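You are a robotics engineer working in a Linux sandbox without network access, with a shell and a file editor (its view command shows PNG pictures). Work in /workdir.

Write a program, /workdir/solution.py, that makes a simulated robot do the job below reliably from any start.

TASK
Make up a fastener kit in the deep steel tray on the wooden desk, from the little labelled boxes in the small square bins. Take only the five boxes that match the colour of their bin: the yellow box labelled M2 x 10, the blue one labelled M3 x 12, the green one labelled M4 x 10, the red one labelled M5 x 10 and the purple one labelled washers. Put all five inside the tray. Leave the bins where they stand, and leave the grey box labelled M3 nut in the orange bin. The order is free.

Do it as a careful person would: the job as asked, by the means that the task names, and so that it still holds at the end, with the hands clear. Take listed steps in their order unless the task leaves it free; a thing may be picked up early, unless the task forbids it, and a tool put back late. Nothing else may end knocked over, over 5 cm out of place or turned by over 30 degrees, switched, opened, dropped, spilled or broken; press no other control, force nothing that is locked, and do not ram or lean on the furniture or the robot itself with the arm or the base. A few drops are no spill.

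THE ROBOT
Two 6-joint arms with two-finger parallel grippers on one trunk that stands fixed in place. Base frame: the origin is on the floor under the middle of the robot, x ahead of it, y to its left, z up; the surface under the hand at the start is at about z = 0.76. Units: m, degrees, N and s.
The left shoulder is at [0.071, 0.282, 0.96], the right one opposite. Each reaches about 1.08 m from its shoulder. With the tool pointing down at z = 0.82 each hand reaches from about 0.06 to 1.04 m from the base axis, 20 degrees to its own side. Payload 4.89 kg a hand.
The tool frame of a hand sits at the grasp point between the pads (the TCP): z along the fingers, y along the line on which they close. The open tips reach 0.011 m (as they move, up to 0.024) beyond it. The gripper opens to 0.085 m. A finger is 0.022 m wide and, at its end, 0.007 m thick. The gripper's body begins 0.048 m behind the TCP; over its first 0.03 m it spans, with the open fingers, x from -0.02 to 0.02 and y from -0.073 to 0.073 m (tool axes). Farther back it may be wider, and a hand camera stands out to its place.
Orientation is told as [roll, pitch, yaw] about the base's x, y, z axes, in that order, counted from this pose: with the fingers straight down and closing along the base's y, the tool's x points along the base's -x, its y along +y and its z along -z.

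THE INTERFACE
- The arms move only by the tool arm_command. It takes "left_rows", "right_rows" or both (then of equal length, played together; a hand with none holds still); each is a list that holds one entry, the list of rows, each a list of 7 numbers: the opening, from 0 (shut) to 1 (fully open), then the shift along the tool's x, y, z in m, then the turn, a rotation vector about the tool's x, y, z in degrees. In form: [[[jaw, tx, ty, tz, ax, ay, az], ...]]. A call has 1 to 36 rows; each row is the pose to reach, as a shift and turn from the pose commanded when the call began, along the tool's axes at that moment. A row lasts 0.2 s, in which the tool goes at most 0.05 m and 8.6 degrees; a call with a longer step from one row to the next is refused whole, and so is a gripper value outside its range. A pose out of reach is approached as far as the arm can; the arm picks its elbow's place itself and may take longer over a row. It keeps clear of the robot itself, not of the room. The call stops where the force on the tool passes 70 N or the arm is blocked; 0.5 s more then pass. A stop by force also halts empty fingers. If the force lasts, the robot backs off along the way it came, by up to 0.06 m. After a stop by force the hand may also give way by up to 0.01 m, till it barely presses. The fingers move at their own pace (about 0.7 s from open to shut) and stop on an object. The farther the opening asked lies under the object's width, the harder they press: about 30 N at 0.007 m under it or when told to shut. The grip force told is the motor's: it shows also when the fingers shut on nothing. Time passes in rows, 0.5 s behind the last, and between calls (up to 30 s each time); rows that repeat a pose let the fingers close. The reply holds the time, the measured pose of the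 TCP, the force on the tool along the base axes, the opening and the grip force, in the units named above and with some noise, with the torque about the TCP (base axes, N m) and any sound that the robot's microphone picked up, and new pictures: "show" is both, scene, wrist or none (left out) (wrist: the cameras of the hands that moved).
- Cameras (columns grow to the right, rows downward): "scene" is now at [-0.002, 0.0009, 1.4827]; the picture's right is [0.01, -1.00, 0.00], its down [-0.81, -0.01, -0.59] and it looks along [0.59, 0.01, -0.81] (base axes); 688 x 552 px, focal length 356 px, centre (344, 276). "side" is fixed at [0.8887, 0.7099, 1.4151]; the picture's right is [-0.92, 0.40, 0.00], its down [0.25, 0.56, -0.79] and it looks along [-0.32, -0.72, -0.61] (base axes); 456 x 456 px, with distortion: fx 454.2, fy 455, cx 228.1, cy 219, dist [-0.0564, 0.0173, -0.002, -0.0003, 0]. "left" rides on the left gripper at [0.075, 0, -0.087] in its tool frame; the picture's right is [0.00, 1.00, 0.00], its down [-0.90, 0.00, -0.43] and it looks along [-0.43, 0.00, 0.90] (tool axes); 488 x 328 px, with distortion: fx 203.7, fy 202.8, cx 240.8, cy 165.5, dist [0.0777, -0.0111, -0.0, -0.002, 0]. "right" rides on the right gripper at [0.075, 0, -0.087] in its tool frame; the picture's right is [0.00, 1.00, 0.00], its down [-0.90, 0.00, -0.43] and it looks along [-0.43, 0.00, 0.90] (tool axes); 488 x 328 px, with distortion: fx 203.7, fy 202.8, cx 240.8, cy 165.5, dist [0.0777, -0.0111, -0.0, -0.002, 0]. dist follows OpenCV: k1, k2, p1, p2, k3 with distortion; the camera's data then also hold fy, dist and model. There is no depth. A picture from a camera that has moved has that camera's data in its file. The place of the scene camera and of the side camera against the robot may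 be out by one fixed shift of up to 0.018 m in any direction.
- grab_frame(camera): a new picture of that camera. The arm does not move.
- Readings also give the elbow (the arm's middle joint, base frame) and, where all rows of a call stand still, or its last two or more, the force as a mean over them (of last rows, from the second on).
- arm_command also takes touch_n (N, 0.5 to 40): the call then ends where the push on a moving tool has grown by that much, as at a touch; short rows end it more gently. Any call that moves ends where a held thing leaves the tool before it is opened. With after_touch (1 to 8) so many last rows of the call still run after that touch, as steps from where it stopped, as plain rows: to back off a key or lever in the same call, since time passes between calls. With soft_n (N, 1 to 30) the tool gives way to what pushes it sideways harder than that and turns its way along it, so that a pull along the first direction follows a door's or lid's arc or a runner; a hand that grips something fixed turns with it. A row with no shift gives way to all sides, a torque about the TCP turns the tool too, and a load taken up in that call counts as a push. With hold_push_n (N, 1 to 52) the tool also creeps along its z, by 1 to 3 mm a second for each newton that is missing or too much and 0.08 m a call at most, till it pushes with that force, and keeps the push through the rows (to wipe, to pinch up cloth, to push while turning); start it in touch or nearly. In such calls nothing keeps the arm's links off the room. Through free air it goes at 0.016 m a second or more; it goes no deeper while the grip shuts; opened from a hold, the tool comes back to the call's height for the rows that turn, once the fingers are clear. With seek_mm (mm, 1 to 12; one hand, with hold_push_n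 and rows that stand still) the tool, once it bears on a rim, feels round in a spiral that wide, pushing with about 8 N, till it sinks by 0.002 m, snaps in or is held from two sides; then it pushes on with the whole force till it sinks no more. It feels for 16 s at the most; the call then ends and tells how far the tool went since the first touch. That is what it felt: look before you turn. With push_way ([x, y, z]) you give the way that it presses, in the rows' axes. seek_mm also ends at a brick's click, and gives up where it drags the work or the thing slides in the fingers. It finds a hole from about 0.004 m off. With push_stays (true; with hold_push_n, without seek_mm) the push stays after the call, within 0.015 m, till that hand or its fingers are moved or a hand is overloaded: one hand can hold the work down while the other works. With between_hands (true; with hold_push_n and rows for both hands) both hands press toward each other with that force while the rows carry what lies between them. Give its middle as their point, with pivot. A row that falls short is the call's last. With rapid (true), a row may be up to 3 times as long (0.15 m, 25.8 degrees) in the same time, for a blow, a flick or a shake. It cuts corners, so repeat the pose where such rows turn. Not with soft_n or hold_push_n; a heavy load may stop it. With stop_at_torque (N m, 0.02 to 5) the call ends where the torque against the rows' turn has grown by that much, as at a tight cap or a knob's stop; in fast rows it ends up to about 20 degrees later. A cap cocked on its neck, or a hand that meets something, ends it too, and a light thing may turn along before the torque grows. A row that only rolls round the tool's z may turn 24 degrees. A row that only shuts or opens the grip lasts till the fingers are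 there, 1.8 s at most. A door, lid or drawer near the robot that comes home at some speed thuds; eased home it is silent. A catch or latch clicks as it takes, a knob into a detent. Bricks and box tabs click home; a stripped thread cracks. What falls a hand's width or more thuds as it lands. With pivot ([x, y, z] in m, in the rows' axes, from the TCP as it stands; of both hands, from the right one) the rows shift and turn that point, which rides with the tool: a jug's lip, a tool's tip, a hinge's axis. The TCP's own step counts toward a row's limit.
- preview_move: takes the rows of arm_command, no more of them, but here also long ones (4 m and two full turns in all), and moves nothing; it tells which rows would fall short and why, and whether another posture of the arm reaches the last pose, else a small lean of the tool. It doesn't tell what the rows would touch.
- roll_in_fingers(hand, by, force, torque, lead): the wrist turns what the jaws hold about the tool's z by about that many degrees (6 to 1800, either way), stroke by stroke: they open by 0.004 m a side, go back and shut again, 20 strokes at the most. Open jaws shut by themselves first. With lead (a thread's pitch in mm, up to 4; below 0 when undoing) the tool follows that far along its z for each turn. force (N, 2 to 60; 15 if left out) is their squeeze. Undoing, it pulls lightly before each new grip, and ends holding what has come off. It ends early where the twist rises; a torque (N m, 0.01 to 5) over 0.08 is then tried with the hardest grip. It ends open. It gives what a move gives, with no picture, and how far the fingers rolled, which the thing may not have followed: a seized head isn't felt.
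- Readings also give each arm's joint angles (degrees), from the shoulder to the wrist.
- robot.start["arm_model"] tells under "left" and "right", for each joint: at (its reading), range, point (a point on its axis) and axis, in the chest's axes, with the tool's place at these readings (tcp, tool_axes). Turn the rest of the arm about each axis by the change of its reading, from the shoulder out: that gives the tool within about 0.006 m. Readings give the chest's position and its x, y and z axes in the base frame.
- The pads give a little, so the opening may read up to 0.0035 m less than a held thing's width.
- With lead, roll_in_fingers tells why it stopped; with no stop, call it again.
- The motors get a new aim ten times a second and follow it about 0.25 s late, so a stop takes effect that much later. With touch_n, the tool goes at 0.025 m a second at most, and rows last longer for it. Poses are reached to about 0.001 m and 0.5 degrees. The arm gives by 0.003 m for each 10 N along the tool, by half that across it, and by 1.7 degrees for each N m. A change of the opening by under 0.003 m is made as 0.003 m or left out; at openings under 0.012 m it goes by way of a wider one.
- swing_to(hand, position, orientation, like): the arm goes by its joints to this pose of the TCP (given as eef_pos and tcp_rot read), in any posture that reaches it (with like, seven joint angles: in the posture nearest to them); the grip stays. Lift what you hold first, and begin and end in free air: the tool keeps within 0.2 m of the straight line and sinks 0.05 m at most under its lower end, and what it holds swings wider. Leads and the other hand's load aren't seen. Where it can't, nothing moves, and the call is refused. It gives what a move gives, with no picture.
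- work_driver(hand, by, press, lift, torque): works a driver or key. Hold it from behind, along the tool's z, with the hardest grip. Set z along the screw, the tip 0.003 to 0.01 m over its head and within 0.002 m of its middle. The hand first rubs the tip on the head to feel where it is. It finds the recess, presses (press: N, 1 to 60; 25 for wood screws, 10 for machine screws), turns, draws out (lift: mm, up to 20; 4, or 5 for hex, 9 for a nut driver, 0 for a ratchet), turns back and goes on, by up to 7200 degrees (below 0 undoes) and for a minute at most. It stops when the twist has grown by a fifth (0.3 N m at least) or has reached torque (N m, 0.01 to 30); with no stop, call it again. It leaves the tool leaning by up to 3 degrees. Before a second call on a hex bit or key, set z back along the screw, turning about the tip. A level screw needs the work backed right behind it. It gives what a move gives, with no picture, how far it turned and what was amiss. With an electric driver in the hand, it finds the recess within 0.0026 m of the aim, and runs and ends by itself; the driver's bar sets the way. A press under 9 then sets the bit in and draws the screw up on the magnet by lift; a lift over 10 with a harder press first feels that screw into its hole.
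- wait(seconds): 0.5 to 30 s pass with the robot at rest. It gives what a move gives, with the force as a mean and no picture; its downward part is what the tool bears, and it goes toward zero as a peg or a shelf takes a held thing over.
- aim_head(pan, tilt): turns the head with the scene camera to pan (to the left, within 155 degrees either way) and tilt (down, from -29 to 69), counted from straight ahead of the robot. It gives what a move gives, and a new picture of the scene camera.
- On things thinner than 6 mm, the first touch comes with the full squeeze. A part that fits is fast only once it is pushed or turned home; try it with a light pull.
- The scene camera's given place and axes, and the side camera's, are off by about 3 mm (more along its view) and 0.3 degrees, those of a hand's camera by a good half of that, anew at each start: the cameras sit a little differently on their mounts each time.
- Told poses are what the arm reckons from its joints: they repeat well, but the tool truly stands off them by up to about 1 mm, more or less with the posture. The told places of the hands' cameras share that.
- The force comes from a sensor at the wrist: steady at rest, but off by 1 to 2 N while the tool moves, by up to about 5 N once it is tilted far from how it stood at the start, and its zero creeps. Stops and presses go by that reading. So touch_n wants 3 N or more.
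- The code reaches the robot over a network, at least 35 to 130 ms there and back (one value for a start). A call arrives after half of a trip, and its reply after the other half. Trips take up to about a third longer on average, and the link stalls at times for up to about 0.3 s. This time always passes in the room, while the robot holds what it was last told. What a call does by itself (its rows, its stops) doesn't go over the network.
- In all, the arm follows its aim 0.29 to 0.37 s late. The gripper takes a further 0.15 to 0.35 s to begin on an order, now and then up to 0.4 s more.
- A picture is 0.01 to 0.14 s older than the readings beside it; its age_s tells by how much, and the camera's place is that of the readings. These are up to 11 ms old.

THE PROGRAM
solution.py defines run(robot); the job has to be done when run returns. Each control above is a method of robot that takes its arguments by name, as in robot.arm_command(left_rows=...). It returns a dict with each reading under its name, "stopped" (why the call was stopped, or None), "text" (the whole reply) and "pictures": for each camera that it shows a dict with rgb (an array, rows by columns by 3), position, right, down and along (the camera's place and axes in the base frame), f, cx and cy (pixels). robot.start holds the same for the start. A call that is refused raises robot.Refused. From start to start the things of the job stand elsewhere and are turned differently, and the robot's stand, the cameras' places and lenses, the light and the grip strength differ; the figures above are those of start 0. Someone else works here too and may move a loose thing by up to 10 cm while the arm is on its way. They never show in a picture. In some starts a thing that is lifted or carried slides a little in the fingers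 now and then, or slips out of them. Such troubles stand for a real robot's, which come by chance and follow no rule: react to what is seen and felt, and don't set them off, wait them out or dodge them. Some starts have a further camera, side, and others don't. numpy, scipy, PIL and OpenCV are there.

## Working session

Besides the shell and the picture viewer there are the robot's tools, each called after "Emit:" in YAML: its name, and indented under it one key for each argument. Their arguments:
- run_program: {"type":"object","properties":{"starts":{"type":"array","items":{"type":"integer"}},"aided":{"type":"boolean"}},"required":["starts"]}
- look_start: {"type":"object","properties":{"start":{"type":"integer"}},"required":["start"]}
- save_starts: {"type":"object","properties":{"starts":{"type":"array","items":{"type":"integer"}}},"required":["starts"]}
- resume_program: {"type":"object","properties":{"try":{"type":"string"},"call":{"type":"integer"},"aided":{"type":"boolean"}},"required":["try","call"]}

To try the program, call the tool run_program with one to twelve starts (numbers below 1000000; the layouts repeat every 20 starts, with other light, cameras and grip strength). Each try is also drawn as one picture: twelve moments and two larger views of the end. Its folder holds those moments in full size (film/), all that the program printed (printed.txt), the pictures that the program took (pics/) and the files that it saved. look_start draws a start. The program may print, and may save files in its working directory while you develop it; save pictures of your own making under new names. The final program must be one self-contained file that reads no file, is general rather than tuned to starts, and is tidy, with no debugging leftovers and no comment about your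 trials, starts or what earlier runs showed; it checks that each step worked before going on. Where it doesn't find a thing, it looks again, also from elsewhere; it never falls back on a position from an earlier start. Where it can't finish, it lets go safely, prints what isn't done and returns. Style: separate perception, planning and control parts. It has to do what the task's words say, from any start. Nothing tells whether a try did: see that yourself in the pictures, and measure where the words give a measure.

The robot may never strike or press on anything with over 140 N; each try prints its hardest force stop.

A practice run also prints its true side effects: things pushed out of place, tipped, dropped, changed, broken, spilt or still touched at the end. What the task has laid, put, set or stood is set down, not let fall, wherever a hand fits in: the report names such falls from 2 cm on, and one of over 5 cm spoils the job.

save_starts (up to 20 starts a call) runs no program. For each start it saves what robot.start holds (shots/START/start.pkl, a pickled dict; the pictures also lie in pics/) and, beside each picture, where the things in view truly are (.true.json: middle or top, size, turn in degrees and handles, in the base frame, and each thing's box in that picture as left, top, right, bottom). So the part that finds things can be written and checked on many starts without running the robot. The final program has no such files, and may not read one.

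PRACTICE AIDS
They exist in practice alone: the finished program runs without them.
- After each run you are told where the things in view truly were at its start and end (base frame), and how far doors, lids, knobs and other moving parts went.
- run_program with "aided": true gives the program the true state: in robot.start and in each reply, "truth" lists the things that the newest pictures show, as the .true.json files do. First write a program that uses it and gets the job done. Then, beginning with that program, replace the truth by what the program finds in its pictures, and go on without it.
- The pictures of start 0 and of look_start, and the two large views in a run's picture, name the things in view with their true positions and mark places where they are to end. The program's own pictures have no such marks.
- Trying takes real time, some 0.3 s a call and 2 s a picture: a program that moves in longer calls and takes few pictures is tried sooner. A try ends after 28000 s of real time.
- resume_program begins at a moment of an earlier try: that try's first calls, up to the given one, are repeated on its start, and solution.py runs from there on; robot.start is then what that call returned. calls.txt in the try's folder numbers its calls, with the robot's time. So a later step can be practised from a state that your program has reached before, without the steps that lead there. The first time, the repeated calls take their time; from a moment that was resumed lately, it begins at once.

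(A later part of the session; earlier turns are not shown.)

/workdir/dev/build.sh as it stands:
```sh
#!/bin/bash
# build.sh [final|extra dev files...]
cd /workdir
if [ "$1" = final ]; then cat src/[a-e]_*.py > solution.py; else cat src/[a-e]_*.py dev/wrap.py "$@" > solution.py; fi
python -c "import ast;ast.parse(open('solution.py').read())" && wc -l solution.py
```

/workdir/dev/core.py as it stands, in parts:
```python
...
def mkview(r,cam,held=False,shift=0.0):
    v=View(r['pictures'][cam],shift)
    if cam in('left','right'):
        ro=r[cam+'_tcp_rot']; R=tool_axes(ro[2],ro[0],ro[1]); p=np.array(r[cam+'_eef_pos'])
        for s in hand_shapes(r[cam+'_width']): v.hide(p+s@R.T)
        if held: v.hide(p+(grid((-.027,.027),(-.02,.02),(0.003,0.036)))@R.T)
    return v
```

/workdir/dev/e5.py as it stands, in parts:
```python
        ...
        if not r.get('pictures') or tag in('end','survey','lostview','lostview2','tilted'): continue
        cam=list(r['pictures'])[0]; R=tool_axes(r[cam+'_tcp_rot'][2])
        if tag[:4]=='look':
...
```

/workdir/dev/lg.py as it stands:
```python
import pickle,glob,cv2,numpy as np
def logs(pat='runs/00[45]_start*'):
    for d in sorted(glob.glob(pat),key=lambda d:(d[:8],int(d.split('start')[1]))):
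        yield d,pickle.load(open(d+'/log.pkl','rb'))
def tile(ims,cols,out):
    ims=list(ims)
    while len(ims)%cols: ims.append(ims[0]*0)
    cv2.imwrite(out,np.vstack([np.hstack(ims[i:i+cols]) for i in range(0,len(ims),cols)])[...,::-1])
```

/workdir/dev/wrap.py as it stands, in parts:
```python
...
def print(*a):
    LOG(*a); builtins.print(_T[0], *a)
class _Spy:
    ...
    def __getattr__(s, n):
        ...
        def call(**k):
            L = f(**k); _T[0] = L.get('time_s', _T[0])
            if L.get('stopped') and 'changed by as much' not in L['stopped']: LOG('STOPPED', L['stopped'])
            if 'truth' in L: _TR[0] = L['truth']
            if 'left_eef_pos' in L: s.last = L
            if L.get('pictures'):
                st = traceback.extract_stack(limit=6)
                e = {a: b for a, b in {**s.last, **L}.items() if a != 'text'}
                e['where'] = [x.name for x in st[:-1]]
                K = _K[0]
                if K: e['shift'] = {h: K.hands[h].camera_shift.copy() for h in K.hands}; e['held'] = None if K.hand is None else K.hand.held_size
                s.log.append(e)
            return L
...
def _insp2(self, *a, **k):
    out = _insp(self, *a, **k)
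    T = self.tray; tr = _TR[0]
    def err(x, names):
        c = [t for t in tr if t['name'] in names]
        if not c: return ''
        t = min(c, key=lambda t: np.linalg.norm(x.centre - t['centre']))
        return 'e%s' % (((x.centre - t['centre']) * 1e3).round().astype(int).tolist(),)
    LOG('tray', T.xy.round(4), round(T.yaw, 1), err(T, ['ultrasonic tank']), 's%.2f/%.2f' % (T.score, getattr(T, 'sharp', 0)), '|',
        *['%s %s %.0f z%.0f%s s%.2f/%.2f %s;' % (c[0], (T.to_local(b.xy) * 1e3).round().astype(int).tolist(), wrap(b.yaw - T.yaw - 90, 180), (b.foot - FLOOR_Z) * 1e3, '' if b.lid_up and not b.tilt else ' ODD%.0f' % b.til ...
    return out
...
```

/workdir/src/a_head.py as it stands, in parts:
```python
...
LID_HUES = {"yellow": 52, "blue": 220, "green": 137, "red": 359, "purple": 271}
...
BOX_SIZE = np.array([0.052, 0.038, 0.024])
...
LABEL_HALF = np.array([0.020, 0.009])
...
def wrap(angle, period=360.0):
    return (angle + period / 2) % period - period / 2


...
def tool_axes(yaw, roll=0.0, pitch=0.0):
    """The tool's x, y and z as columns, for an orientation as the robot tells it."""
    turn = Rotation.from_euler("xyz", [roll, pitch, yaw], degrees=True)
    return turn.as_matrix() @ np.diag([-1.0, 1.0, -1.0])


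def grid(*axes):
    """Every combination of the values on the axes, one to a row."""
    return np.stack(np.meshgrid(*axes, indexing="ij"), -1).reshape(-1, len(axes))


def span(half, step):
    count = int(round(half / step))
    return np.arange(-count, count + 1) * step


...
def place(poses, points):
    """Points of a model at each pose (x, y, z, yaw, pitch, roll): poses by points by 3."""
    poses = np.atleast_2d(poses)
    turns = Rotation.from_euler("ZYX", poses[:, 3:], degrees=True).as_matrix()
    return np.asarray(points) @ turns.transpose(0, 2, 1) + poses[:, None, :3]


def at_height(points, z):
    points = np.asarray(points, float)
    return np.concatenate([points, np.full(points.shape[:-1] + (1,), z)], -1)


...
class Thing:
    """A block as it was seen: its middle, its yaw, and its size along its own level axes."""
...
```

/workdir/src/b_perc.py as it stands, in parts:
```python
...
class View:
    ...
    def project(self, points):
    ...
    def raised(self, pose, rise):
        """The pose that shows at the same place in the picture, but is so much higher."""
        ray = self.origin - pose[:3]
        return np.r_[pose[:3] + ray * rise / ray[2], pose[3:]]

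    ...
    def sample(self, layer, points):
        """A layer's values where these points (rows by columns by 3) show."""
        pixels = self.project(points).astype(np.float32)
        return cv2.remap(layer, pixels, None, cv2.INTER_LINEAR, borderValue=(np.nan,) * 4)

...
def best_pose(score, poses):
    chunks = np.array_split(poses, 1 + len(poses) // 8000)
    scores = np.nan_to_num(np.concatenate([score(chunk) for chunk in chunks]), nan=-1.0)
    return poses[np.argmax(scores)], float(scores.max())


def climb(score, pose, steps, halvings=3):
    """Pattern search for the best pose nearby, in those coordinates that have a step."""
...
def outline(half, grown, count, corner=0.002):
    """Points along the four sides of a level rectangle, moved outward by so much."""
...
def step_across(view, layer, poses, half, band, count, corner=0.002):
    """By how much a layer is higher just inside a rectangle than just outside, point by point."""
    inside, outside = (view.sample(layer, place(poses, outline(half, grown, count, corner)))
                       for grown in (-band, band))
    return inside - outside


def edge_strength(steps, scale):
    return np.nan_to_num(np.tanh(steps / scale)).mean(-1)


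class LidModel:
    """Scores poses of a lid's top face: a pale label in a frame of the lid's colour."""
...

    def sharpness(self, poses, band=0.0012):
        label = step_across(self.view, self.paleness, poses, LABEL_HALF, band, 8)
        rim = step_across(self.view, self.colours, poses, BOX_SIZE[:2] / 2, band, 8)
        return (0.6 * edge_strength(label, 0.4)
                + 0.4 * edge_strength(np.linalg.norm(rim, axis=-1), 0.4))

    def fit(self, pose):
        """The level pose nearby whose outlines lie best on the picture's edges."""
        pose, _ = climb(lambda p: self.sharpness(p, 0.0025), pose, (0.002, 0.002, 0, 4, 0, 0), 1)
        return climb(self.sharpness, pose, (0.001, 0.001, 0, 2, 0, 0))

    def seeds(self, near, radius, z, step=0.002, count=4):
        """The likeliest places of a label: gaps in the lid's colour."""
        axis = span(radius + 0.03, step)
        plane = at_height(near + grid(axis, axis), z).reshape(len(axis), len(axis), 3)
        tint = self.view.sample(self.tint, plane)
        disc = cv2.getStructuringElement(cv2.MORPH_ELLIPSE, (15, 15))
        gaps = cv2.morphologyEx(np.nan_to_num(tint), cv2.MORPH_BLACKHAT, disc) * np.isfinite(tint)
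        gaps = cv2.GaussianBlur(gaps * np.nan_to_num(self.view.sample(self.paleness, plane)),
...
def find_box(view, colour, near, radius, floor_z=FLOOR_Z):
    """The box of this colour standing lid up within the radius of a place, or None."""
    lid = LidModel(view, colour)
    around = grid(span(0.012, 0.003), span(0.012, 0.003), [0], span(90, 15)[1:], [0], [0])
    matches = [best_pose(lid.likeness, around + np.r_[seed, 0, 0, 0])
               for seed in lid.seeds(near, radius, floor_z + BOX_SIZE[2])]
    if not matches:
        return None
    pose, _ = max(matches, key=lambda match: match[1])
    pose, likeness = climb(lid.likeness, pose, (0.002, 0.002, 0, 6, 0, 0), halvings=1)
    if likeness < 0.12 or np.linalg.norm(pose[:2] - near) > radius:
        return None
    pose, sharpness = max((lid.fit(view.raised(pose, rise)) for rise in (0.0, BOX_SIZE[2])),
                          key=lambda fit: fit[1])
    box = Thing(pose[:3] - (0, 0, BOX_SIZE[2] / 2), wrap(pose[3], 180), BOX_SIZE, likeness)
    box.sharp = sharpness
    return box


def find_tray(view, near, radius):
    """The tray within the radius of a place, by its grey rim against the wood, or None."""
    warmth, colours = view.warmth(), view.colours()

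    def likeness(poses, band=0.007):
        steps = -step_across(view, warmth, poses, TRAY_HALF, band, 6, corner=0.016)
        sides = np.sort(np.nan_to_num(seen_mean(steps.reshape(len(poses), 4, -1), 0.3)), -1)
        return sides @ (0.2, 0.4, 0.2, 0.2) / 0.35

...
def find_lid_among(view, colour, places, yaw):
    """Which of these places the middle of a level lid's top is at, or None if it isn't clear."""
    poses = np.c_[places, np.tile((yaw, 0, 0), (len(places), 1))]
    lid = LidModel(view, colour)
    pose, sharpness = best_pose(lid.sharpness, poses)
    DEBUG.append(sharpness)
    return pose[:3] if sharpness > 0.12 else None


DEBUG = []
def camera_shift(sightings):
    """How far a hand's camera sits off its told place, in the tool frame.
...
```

```bash
cd /workdir && cut -c1-250 runs/009_start0/detail.txt; echo; cut -c1-250 runs/009_start12/detail.txt
```

```text
19.7 calib left [-3.9  0.4  6.4] 11.44
35.9 calib left [ 0.3 -1.6 -7.7] 15.78
52.0 calib left [-2.7  0.4  5.1] 8.93
68.0 calib left [ 0.7 -1.7 -8. ] 15.03
84.3 calib left [ 0.4 -1.6 -7.5] 15.72
100.6 calib left [-2.3  0.3  4.7] 7.97
100.6 Trying again: the yellow box could not be measured.
104.0 tray [0.688  0.0806] 89.2 e[1, 0, 0] s0.87/0.63 |
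122.7 calib left [ 0.6 -1.7 -7.7] 15.67
138.9 calib left [-2.2  0.4  4.3] 8.02
155.0 calib left [0.2 0.4 3.3] 0.33
156.3 bin yellow 2.9
167.2 tray [0.687  0.0812] 88.9 e[0, 0, 0] s0.88/0.73 |
174.0 set yellow True 3.0 0.5 0.53
177.9 tray [0.6875 0.0814] 89.2 e[0, 0, 0] s0.82/0.78 | y [0, 0] -0 z0 s0.53/0.75 e[1, -1, 0];
183.5 slide yellow 0.4 [0. 1.] 0.26
190.9 tray [0.688  0.0814] 89.1 e[1, 0, 0] s0.75/0.80 | y [59, -27] -1 z0 s0.58/0.63 e[0, 0, 0];
197.5 bin blue 3.5
208.4 tray [0.6876 0.0815] 89.1 e[1, 1, 0] s0.70/0.72 | y [59, -28] -1 z0 s0.59/0.64 e[0, 0, 0];
215.3 set blue True 0.3 1.0 0.57
219.2 tray [0.688  0.0812] 89.1 e[1, 0, 0] s0.78/0.81 | y [59, -27] -0 z0 s0.59/0.65 e[0, 0, 0]; b [-8, -1] -0 z0 s0.62/0.78 e[1, 0, 0];
225.5 slide blue 0.4 [-13. -24.] 0.25
225.5 Trying again: the blue box has moved.
228.1 tray [0.6876 0.0815] 88.8 e[1, 1, 0] s0.74/0.80 | y [59, -27] -0 z0 s0.59/0.63 e[0, 0, 0]; b [-36, 11] 0 z0 s0.63/0.73 e[1, 0, 0];
235.8 slide blue 0.5 [0. 1.] 0.38
243.8 tray [0.6876 0.0815] 89.2 e[1, 1, 0] s0.76/0.80 | y [59, -28] -0 z0 s0.58/0.65 e[1, 0, 0]; b [-61, -27] -1 z0 s0.71/0.66 e[1, 1, 0];
266.3 calib right [-0.8 -0.3 -0.2] 0.21
267.6 bin green 3.4
278.4 tray [0.687  0.0801] 88.9 e[0, -1, 0] s0.66/0.71 | y [59, -28] -0 z0 s0.60/0.65 e[0, -1, 0]; b [-60, -27] -0 z0 s0.73/0.62 e[0, 0, 0];
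285.4 set green True 1.8 0.5 0.28
289.6 tray [0.6869 0.0799] 88.8 e[0, -1, 0] s0.72/0.81 | y [59, -27] 0 z0 s0.59/0.65 e[-1, -1, 0]; b [-60, -27] -0 z0 s0.72/0.62 e[0, -1, 0]; g [1, 20] 1 z0 s0.57/0.71 e[0, -1, 0];
297.3 slide green 0.0 [0. 2.] 0.32
306.8 tray [0.6871 0.0796] 88.8 e[0, -1, 0] s0.71/0.81 | y [59, -27] -0 z0 s0.59/0.64 e[0, -2, 0]; b [-60, -28] -0 z0 s0.71/0.62 e[0, -1, 0]; g [-59, 27] 0 z0 s0.66/0.69 e[1, -1, 0];
312.3 bin purple 3.0
322.5 tray [0.6869 0.0799] 88.8 e[0, -1, 0] s0.66/0.70 | y [59, -27] 0 z0 s0.59/0.59 e[0, -1, 0]; b [-60, -27] -1 z0 s0.71/0.59 e[0, -1, 0]; g [-59, 27] 1 z0 s0.50/0.54 e[0, -1, 0];
329.5 set purple True 0.0 0.5 0.25
333.9 tray [0.6869 0.0798] 88.9 e[0, -1, 0] s0.73/0.81 | y [59, -27] -0 z0 s0.60/0.63 e[0, -2, 0]; b [-60, -27] -1 z0 s0.73/0.62 e[0, -1, 0]; g [-59, 27] 0 z0 s0.66/0.69 e[1, -1, 0]; p [7, 20] 0 z0 s0.52/0.68 e[0, -1, 0];
341.6 slide purple -0.1 [0. 1.] 0.55
350.8 tray [0.6868 0.0798] 88.9 e[0, -1, 0] s0.75/0.82 | y [59, -28] -1 z0 s0.60/0.64 e[0, -2, 0]; b [-60, -27] -0 z0 s0.73/0.62 e[0, -1, 0]; g [-59, 27] 0 z0 s0.66/0.69 e[0, -1, 0]; p [58, 28] -0 z0 s0.54/0.70 e[0, -1, 0];
356.4 bin red 3.5
367.3 tray [0.6871 0.0799] 89.0 e[0, -1, 0] s0.69/0.72 | y [59, -28] -0 z0 s0.62/0.63 e[0, -1, 0]; b [-60, -27] -1 z0 s0.73/0.61 e[0, -1, 0]; g [-59, 27] 0 z0 s0.47/0.52 e[1, -1, 0]; p [59, 28] -0 z0 s0.55/0.67 e[0, -1, 0];
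373.9 set red True 9.3 1.0 0.61
377.9 tray [0.6868 0.08  ] 88.9 e[0, -1, 0] s0.69/0.81 | y [59, -27] -1 z0 s0.61/0.67 e[-1, -1, 0]; b [-60, -27] -1 z0 s0.74/0.66 e[0, -1, 0]; g [-59, 27] -0 z0 s0.66/0.74 e[0, -1, 0]; r [0, -16] 1 z0 s0.63/0.79 e[-1, -1, 0]; p [58, 28] -0 z0 s0.54/0
381.8 All five boxes are in the tray.

19.8 calib left [0.4 1.3 3.6] 0.36
22.8 bin yellow 3.2
34.0 tray [0.7392 0.0231] -47.9 e[-2, -1, 0] s0.95/0.74 |
40.9 set yellow True 0.3 0.5 0.46
44.8 tray [0.7394 0.023 ] -48.1 e[-2, -1, 0] s0.72/0.75 | y [0, 0] 0 z0 s0.33/0.63 e[-1, -1, 0];
51.0 Trying again: the fingertips did not meet the yellow box.
53.5 tray [0.7394 0.0229] -47.4 e[-2, -1, 0] s0.64/0.76 | y [30, -4] -3 z0 s0.38/0.66 e[-1, -1, 0];
59.2 slide yellow -1.2 [  4. -24.] 0.24
59.2 Trying again: the yellow box has moved.
61.9 tray [0.7394 0.023 ] -47.9 e[-2, -1, 0] s0.63/0.74 | y [30, -4] -2 z0 s0.33/0.62 e[-1, -1, 0];
67.5 slide yellow -1.2 [  4. -24.] 0.24
67.5 Trying again: the yellow box has moved.
70.1 tray [0.7395 0.023 ] -47.9 e[-2, -1, 0] s0.63/0.75 | y [30, -4] -2 z0 s0.34/0.63 e[-1, -1, 0];
75.7 slide yellow -1.3 [  4. -24.] 0.24
75.7 Trying again: the yellow box has moved.
78.4 tray [0.7395 0.0234] -47.9 e[-2, -1, 0] s0.66/0.76 | y [30, -4] -2 z0 s0.38/0.66 e[-2, -1, 0];
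84.1 slide yellow -1.2 [  6. -24.] 0.23
84.1 Trying again: the yellow box has moved.
86.8 tray [0.7392 0.0229] -47.8 e[-2, -1, 0] s0.64/0.77 | y [30, -4] -2 z0 s0.37/0.66 e[-1, -1, 0];
94.0 bin blue 3.4
103.8 tray [0.7391 0.023 ] -47.9 e[-2, -1, 0] s0.80/0.73 | y [30, -4] -2 z0 s0.36/0.66 e[-2, -1, 0];
112.6 set blue True -0.2 0.0 0.63
118.5 tray [0.739  0.0226] -47.6 e[-1, -1, 0] s0.66/0.78 | y [30, -4] -2 z0 s0.35/0.64 e[-2, -2, 0]; b [-20, -1] 90 z0 s0.47/0.80 e[-1, -1, 0];
126.3 slide blue -1.0 [0. 0.] 0.35
135.5 tray [0.7391 0.0229] -47.6 e[-1, -1, 0] s0.67/0.77 | y [30, -4] -2 z0 s0.37/0.65 e[-2, -1, 0]; b [-53, 34] -90 z0 s0.57/0.65 e[-1, -1, 0];
153.6 calib right [ 0.7  0.3 -1.7] 0.2
154.9 bin green 3.4
166.8 tray [0.7409 0.0238] -47.9 e[1, 0, 0] s0.77/0.72 | y [30, -4] -2 z0 s0.37/0.67 e[0, 0, 0]; b [-53, 34] 90 z0 s0.57/0.71 e[0, 0, 0];
173.7 set green True 0.3 0.0 0.34
177.9 tray [0.7394 0.0246] -47.5 e[0, 0, 0] s0.65/0.75 | y [33, -4] -2 z0 s0.36/0.65 e[1, 0, 0]; b [-52, 35] -90 z0 s0.55/0.71 e[1, 0, 0]; g [-25, -12] -1 z0 s0.42/0.81 e[1, 0, 0];
185.7 slide green 0.4 [-1.  1.] 0.59
194.4 tray [0.7395 0.0244] -48.1 e[0, -1, 0] s0.67/0.77 | y [32, -4] -1 z0 s0.36/0.66 e[0, 0, 0]; b [-53, 34] -90 z0 s0.55/0.70 e[0, 0, 0]; g [-58, -27] 0 z0 s0.53/0.80 e[1, 0, 0];
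200.8 bin red 2.9
212.8 tray [0.7396 0.0245] -48.1 e[1, -1, 0] s0.80/0.72 | y [32, -4] -1 z0 s0.35/0.67 e[0, 0, 0]; b [-53, 34] -89 z0 s0.56/0.70 e[1, 0, 0]; g [-58, -28] 0 z0 s0.54/0.80 e[1, -1, 0];
220.8 set red True 0.8 0.0 0.61
226.8 tray [0.7394 0.0244] -47.9 e[0, -1, 0] s0.65/0.76 | b [-53, 35] -89 z0 s0.54/0.69 e[1, 0, 0]; g [-59, -27] -0 z0 s0.53/0.80 e[1, 0, 0]; r [26, 1] 90 z24 s0.33/0.80 e[0, 0, 0];
228.7 Trying again: the yellow box is not where it was.
230.2 tray [0.7396 0.0246] -48.2 e[1, 0, 0] s0.64/0.76 | b [-53, 34] -89 z0 s0.56/0.70 e[1, 0, 0]; g [-58, -28] 0 z0 s0.53/0.81 e[1, -1, 0]; r [26, 1] 90 z24 s0.31/0.80 e[1, 0, 0];
232.1 Trying again: the yellow box is not where it was.
233.6 tray [0.7396 0.0241] -47.9 e[1, -1, 0] s0.68/0.76 | b [-53, 35] -89 z0 s0.57/0.67 e[1, 0, 0]; g [-59, -27] 0 z0 s0.54/0.78 e[1, -1, 0]; r [26, 1] 90 z24 s0.34/0.79 e[1, 0, 0];
235.6 Trying again: the yellow box is not where it was.
237.1 tray [0.7392 0.0248] -47.9 e[0, 0, 0] s0.67/0.77 | b [-52, 35] -89 z0 s0.55/0.69 e[1, 0, 0]; g [-58, -28] 0 z0 s0.54/0.78 e[1, -1, 0]; r [27, 1] 89 z24 s0.35/0.79 e[1, 1, 0];
239.2 Trying again: the yellow box is not where it was.
240.7 tray [0.7395 0.0244] -48.0 e[0, -1, 0] s0.66/0.76 | b [-53, 35] -89 z0 s0.56/0.69 e[1, 0, 0]; g [-59, -27] 0 z0 s0.53/0.80 e[1, 0, 0]; r [26, 1] 90 z24 s0.33/0.81 e[1, 0, 0];
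242.5 Trying again: the yellow box is not where it was.
244.0 tray [0.7397 0.0245] -48.0 e[1, -1, 0] s0.65/0.76 | b [-53, 34] -89 z0 s0.56/0.66 e[1, 0, 0]; g [-59, -28] 1 z0 s0.54/0.77 e[1, 0, 0]; r [26, 1] 90 z24 s0.35/0.79 e[1, 0, 0];
246.0 Trying again: the yellow box is not where it was.
247.4 tray [0.7395 0.0244] -47.8 e[0, -1, 0] s0.65/0.77 | b [-53, 35] -89 z0 s0.57/0.67 e[1, 0, 0]; g [-59, -27] -0 z0 s0.54/0.78 e[1, 0, 0]; r [26, 0] 90 z24 s0.33/0.78 e[0, 0, 0];
249.3 Trying again: the yellow box is not where it was.
250.8 tray [0.7396 0.0244] -48.0 e[1, -1, 0] s0.65/0.77 | b [-53, 34] -89 z0 s0.55/0.68 e[1, 0, 0]; g [-59, -28] 0 z0 s0.54/0.81 e[0, -1, 0]; r [26, 1] 90 z24 s0.34/0.81 e[1, 0, 0];
252.6 Trying again: the yellow box is not where it was.
254.1 tray [0.7391 0.024 ] -48.1 e[0, -1, 0] s0.66/0.78 | b [-53, 35] -89 z0 s0.56/0.70 e[1, 0, 0]; g [-58, -28] 0 z0 s0.54/0.81 e[0, -1, 0]; r [26, 1] 90 z24 s0.32/0.80 e[1, 0, 0];
256.1 Trying again: the yellow box is not where it was.
257.6 tray [0.7395 0.0242] -48.1 e[0, -1, 0] s0.66/0.77 | b [-53, 34] -89 z0 s0.57/0.65 e[1, 0, 0]; g [-59, -27] -0 z0 s0.54/0.76 e[1, 0, 0]; r [26, 1] 89 z24 s0.33/0.78 e[1, 0, 0];
259.4 Trying again: the yellow box is not where it was.
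260.9 tray [0.7397 0.0244] -48.0 e[1, -1, 0] s0.65/0.78 | b [-53, 34] -89 z0 s0.55/0.69 e[1, 0, 0]; g [-59, -27] 0 z0 s0.53/0.79 e[1, 0, 0]; r [26, 1] 90 z24 s0.34/0.81 e[1, 0, 0];
262.9 Trying again: the yellow box is not where it was.
264.4 tray [0.7391 0.0242] -47.8 e[0, -1, 0] s0.67/0.76 | b [-53, 35] -90 z0 s0.56/0.67 e[1, 0, 0]; g [-59, -27] -0 z0 s0.54/0.78 e[1, 0, 0]; r [26, 1] 90 z24 s0.35/0.80 e[0, 0, 0];
266.4 Trying again: the yellow box is not where it was.
267.9 tray [0.7395 0.0245] -48.1 e[0, -1, 0] s0.67/0.76 | b [-53, 34] -89 z0 s0.56/0.68 e[1, 0, 0]; g [-58, -27] 0 z0 s0.54/0.77 e[1, 0, 0]; r [26, 1] 90 z24 s0.34/0.79 e[1, 0, 0];
269.9 Trying again: the yellow box is not where it was.
271.3 tray [0.7394 0.0245] -48.1 e[0, -1, 0] s0.66/0.77 | b [-53, 34] 89 z0 s0.54/0.69 e[0, 0, 0]; g [-58, -28] 0 z0 s0.54/0.81 e[0, -1, 0]; r [26, 1] 90 z24 s0.34/0.81 e[1, 0, 0];
273.2 Trying again: the yellow box is not where it was.
274.6 tray [0.7392 0.0245] -48.0 e[0, -1, 0] s0.65/0.77 | b [-53, 35] -89 z0 s0.55/0.70 e[1, 0, 0]; g [-58, -28] 0 z0 s0.53/0.80 e[1, -1, 0]; r [26, 1] 90 z24 s0.31/0.80 e[1, 1, 0];
276.5 Trying again: the yellow box is not where it was.
278.2 tray [0.7395 0.0244] -48.0 e[0, -1, 0] s0.65/0.76 | b [-53, 34] -89 z0 s0.55/0.67 e[1, 0, 0]; g [-58, -28] 0 z0 s0.54/0.78 e[0, -1, 0]; r [26, 1] 90 z24 s0.33/0.79 e[1, 0, 0];
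280.2 Trying again: the yellow box is not where it was.
281.6 tray [0.7396 0.0244] -47.9 e[1, -1, 0] s0.65/0.76 | b [-53, 35] -89 z0 s0.56/0.70 e[1, 0, 0]; g [-59, -27] 0 z0 s0.53/0.80 e[1, -1, 0]; r [26, 1] 89 z24 s0.33/0.81 e[1, 0, 0];
283.5 Trying again: the yellow box is not where it was.
285.0 tray [0.7392 0.0242] -47.8 e[0, -1, 0] s0.65/0.76 | b [-53, 35] -89 z0 s0.56/0.67 e[1, 0, 0]; g [-59, -27] -1 z0 s0.54/0.78 e[1, 0, 0]; r [27, 1] 89 z24 s0.34/0.78 e[1, 0, 0];
286.9 Trying again: the yellow box is not where it was.
288.4 tray [0.7392 0.0244] -48.1 e[0, -1, 0] s0.65/0.76 | b [-53, 34] -89 z0 s0.55/0.70 e[0, 0, 0]; g [-58, -27] 0 z0 s0.53/0.80 e[1, 0, 0]; r [26, 1] 90 z24 s0.33/0.80 e[1, 0, 0];
290.3 Trying again: the yellow box is not where it was.
293.3 Not done: not in the tray are the boxes in yellow, purple.
```

```bash
cd /workdir && cat >> dev/lg.py <<'E'
def load(d): return pickle.load(open('runs/'+d+'/log.pkl','rb'))
def pic(e):
    cam=list(e['pictures'])[0]; return cam,e['pictures'][cam]['rgb']
E
cat > dev/v5.py <<'E'
import sys; sys.path.insert(0,'dev')
from lg import *; from core import *
ims=[]
L=load('009_start0'); L2=load('009_start12')
for e in [e for e in L if 'calibrate' in e['where']][:4]:
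    cam,im=pic(e); v=mkview(e,cam); lid=LidModel(v,'yellow'); b=find_box(v,'yellow',np.array([.68,.24]),.04); print(b.centre,b.sharp,lid.fit(np.array([.68,.24,.788,90,0,0])))
    im=cv2.resize(im,None,fx=2,fy=2,interpolation=cv2.INTER_CUBIC)
    for h in (LABEL_HALF,BOX_SIZE[:2]/2):
        for q in v.project(place(np.r_[b.xy,b.top,b.yaw,0,0],outline(h,0,8)))[0]: cv2.circle(im,tuple((q*2+.5).round().astype(int)),1,(255,0,255),-1)
    c=v.project(b.centre)*2; x,y=int(c[0]),int(c[1]); ims.append(im[y-150:y+150,x-190:x+190])
for e in [e for e in L+L2 if 'slide' in e['where']]:
    cam,im=pic(e); ims.append(cv2.resize(im[110:260,146:336],None,fx=2,fy=2,interpolation=cv2.INTER_CUBIC))
tile(ims[:16],4,'pics/m.png')
E
python dev/v5.py
```

```text
[0.68075  0.238625 0.776   ] 0.7793375253677368 (array([ 0.68075 ,  0.238625,  0.788   , 90.      ,  0.      ,  0.      ]), 0.7793375253677368)
[0.68441841 0.24735704 0.8       ] 0.24524646997451782 (array([ 0.682875,  0.241375,  0.788   , 90.25    ,  0.      ,  0.      ]), 0.6766535043716431)
[0.68025  0.241125 0.776   ] 0.7327024340629578 (array([ 0.68025 ,  0.241125,  0.788   , 89.75    ,  0.      ,  0.      ]), 0.7327024340629578)
[0.681375 0.241625 0.776   ] 0.7361840605735779 (array([ 0.681375,  0.241625,  0.788   , 89.75    ,  0.      ,  0.      ]), 0.7361840605735779)
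```

View /workdir/pics/m.png

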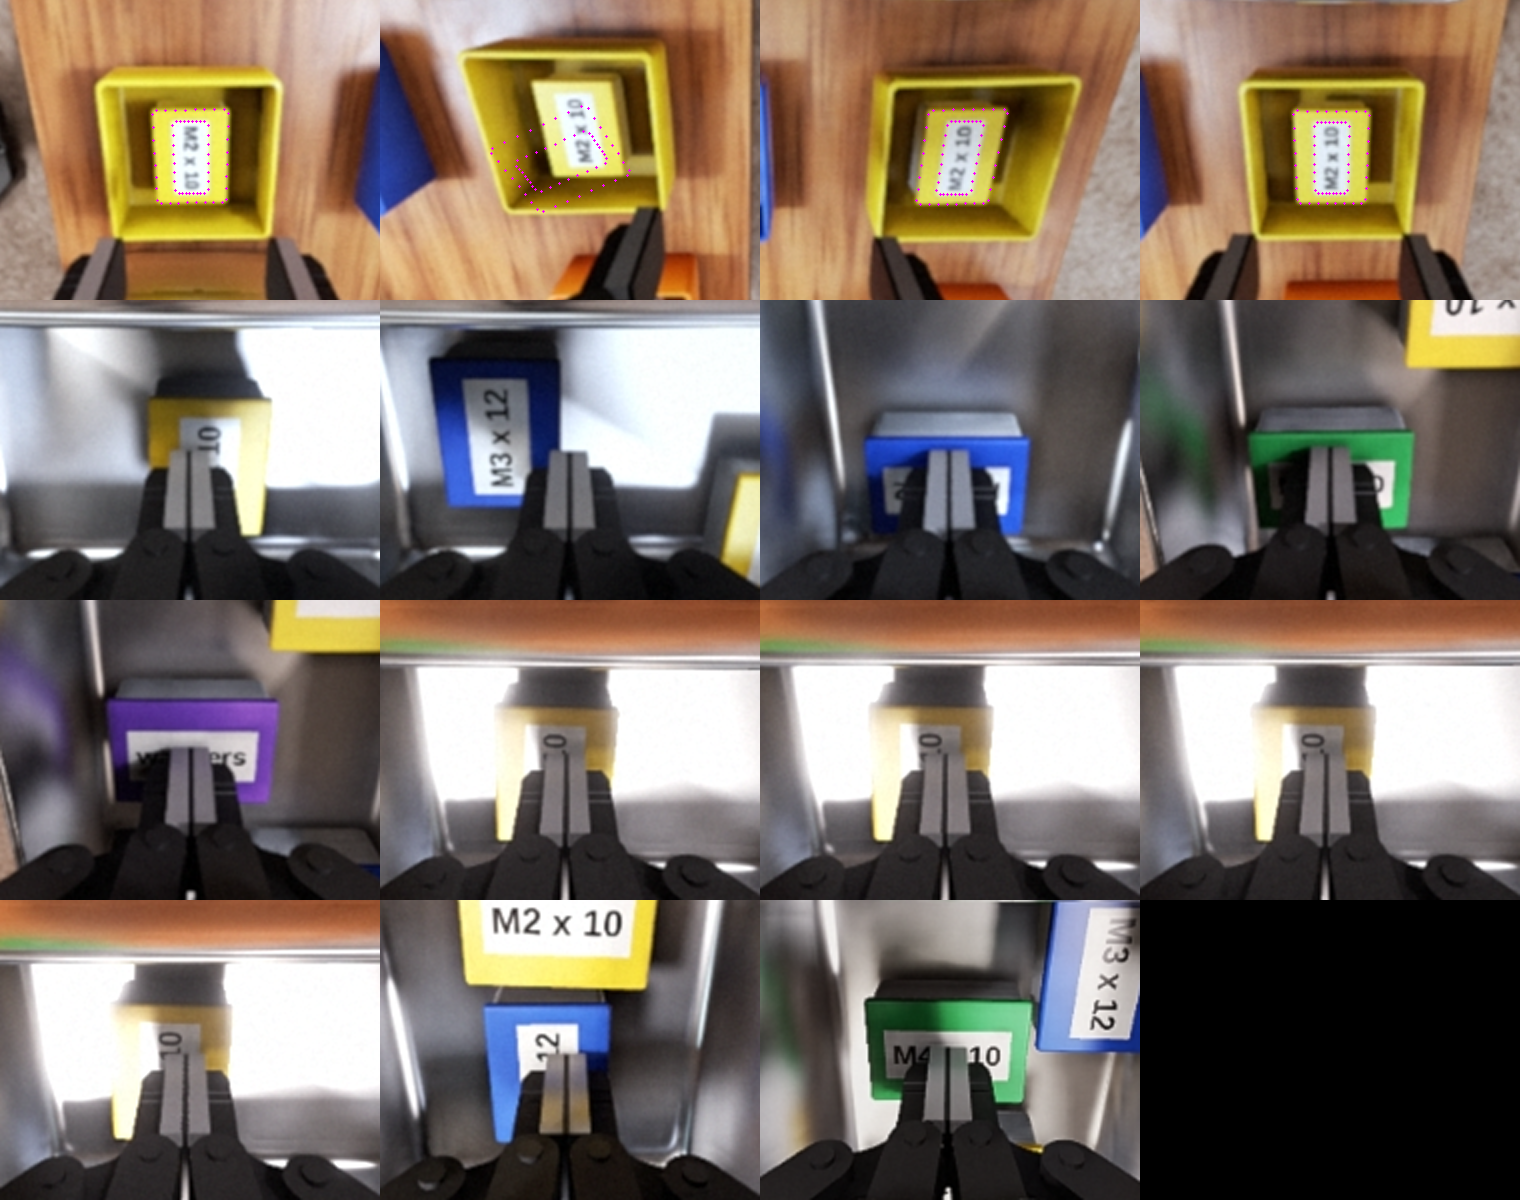

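```bash
cd /workdir && python - <<'E'
s=open('src/b_perc.py').read()
a=s.index("    def sharpness(self, poses, band=0.0012):"); b=s.index("    def fit(self")
s=s[:a]+'''    def sharpness(self, poses, band=0.0012):
        def step(layer, half):
            return step_across(self.view, layer, poses, half, band, 8)

        rim = np.linalg.norm(step(self.colours, BOX_SIZE[:2] / 2), axis=-1)
        return (0.3 * edge_strength(step(self.paleness, LABEL_HALF), 0.3)
                + 0.3 * edge_strength(-step(self.tint, LABEL_HALF), 0.3)
                + 0.4 * edge_strength(rim, 0.3))

    def coverage(self, poses):
        """How much of the colour in sight lies on the frame, rather than beside it."""
        points = grid(span(0.031, 0.002), span(0.024, 0.002))
        on_frame = (np.all(np.abs(points) < BOX_SIZE[:2] / 2, -1)
                    & np.any(np.abs(points) > LABEL_HALF, -1))
        tint = np.nan_to_num(self.view.sample(self.tint, place(poses, at_height(points, 0.0))))
        return np.clip(tint / 0.15 - 1, 0, 1) @ np.where(on_frame, 1, -1) / on_frame.sum()

'''+s[b:]
a=s.index("    matches = [best_pose(lid.likeness"); b=s.index("def find_tray(view")
s=s[:a]+'''    best = None
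    for seed in lid.seeds(near, radius, floor_z + BOX_SIZE[2]):
        pose, _ = best_pose(lid.likeness, around + np.r_[seed, 0, 0, 0])
        pose, likeness = climb(lid.likeness, pose, (0.002, 0.002, 0, 6, 0, 0), halvings=1)
        if likeness < 0.12 or np.linalg.norm(pose[:2] - near) > radius:
            continue
        for rise in (0.0, BOX_SIZE[2]):
            fitted, sharpness = lid.fit(view.raised(pose, rise))
            if best is None or sharpness > best.score:
                best = Thing(fitted[:3] - (0, 0, BOX_SIZE[2] / 2), wrap(fitted[3], 180), BOX_SIZE,
                             sharpness)
                best.sharp = likeness
    return best


'''+s[b:]
s=s.replace("around = grid(span(0.012, 0.003), span(0.012, 0.003), [0], span(90, 15)[1:]","around = grid(span(0.009, 0.003), span(0.009, 0.003), [0], span(90, 15)[1:]")
s=s.replace('''    pose, sharpness = best_pose(lid.sharpness, poses)
    DEBUG.append(sharpness)
    return pose[:3] if sharpness > 0.12 else None''','''    pose, score = best_pose(lambda p: lid.coverage(p) + lid.sharpness(p), poses)
    DEBUG.append(score)
    return pose[:3] if score > 0.2 else None''')
open('src/b_perc.py','w').write(s)
E
cat > dev/e6.py <<'E'
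import sys; sys.path.insert(0,'dev')
from lg import *; from core import *
np.set_printoptions(precision=1,suppress=True,linewidth=200)
def nearest(e,p):
    return min([t for t in e['truth'] if t['name'] in('screw box','washer box')],key=lambda t:np.linalg.norm(np.array(t['centre'])-p))
for d in sys.argv[1:]:
    L=load(d); S={}
    for e in L:
        cam,_=pic(e)
        if cam=='scene': continue
        ro=e[cam+'_tcp_rot']; R=tool_axes(ro[2],ro[0],ro[1]); p=np.array(e[cam+'_eef_pos'])
        if 'slide' in e['where']:
            t=nearest(e,p); v=mkview(e,cam,None,R@e['shift'][cam]); c0=np.array(t['centre'])
            col=max(LID_HUES,key=lambda c:np.nansum(v.sample(v.tint(c),place(np.r_[c0[:2],.788,t['yaw'],0,0],LidModel.FRAME))))
            l=find_lid_among(v,col,at_height(c0[:2]+grid(span(.024,.001),span(.024,.001)),.788),t['yaw'])
            print('slide',col,(l-c0)[:2]*1e3,round(DEBUG[-1],2),end='; ')
        if 'calibrate' in e['where']:
            t=nearest(e,p+[0,0,-.1]) if len(S.get(cam,[]))==0 else S[cam][0][3]
            v=mkview(e,cam); b=find_box(v,'yellow' if cam=='left' else 'green',np.array(t['centre'][:2]),.04)
            S.setdefault(cam,[]).append((R,v.origin,np.r_[b.xy,b.top],t,b.score))
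    print()
    for cam,s in S.items():
        for i in range(0,len(s),4):
            sh,m=camera_shift([x[:3] for x in s[i:i+4]])
            if i<8: print(cam,sh*1e3,round(m*1e3,2),[((x[2]-x[3]['centre'])[:2]*1e3).round(1).tolist() for x in s[i:i+4]],[round(x[4],2) for x in s[i:i+4]])
E
python dev/e6.py 009_start0 009_start12
```

```text
slide yellow [0. 0.] 0.52; slide blue [0. 0.] 1.28; slide blue [1. 3.] 0.52; slide green [1. 1.] 0.67; slide purple [1. 0.] 1.11; 
left [0.1 0.4 3.4] 0.34 [[0.6, -1.4], [3.0, 1.3], [0.1, 1.4], [1.4, 1.6]] [0.88, 0.76, 0.86, 0.85]
left [0.1 0.4 3.4] 0.38 [[0.6, -1.5], [3.1, 1.4], [0.2, 1.3], [1.1, 1.6]] [0.87, 0.76, 0.87, 0.85]
right [-0.8 -0.3 -0.2] 0.21 [[-0.6, -2.0], [-0.1, -0.4], [-0.2, -0.4], [0.1, -0.3]] [0.9, 0.88, 0.89, 0.9]
slide yellow [-2. -1.] 0.28; slide yellow [-2. -1.] 0.3; slide yellow [-2. -1.] 0.3; slide yellow [-2. -1.] 0.25; slide blue [ 1. -2.] 0.71; slide green [0. 0.] 1.28; 
left [0.4 1.3 3.7] 0.37 [[-1.6, -2.9], [1.0, 2.0], [-1.9, 1.0], [-0.6, 1.4]] [0.75, 0.74, 0.79, 0.76]
right [ 0.7  0.3 -1.7] 0.2 [[0.8, 0.0], [0.9, 0.1], [-0.5, -0.3], [0.1, -0.1]] [0.93, 0.89, 0.93, 0.93]
```

```bash
cd /workdir && sed -i 's/^    LOG(\*a); builtins.print(_T\[0\], \*a)$/    LOG(*a)\n    if not a[0].startswith("Trying"): builtins.print(_T[0], *a)/' dev/wrap.py && dev/build.sh && cat > dev/sum.py <<'E'
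import sys,glob,re
for d in sorted(glob.glob('/workdir/runs/%s_start*'%sys.argv[1]),key=lambda d:int(d.split('start')[1])):
    L=open(d+'/detail.txt').read().splitlines()
    ev=[];prev=None
    for l in L:
        if 'Trying' in l or 'STOPPED' in l or 'NOTE' in l:
            m=l.split(' ',1)[1].replace('Trying again: ','').replace('the ','')
            if m!=prev: ev.append(l.split('.')[0]+' '+m)
            prev=m
    sets=[l.split()[4] for l in L if ' set ' in l]
    errs=[abs(int(x)) for l in L if ' tray ' in l for m in re.findall(r'e\[(.*?)\]',l) for x in m.split(',')]
    cal=[l.split(' ',3)[3] for l in L if ' calib ' in l]
    print(d.split('start')[1],L[-1][:60],'| slid',sets,'| maxerr',max(errs or [0]),'| cal',len(cal),max([float(c.split()[-1]) for c in cal] or [0]),'|',' '.join(ev)[:600])
E
```

```text
1041 solution.py
```

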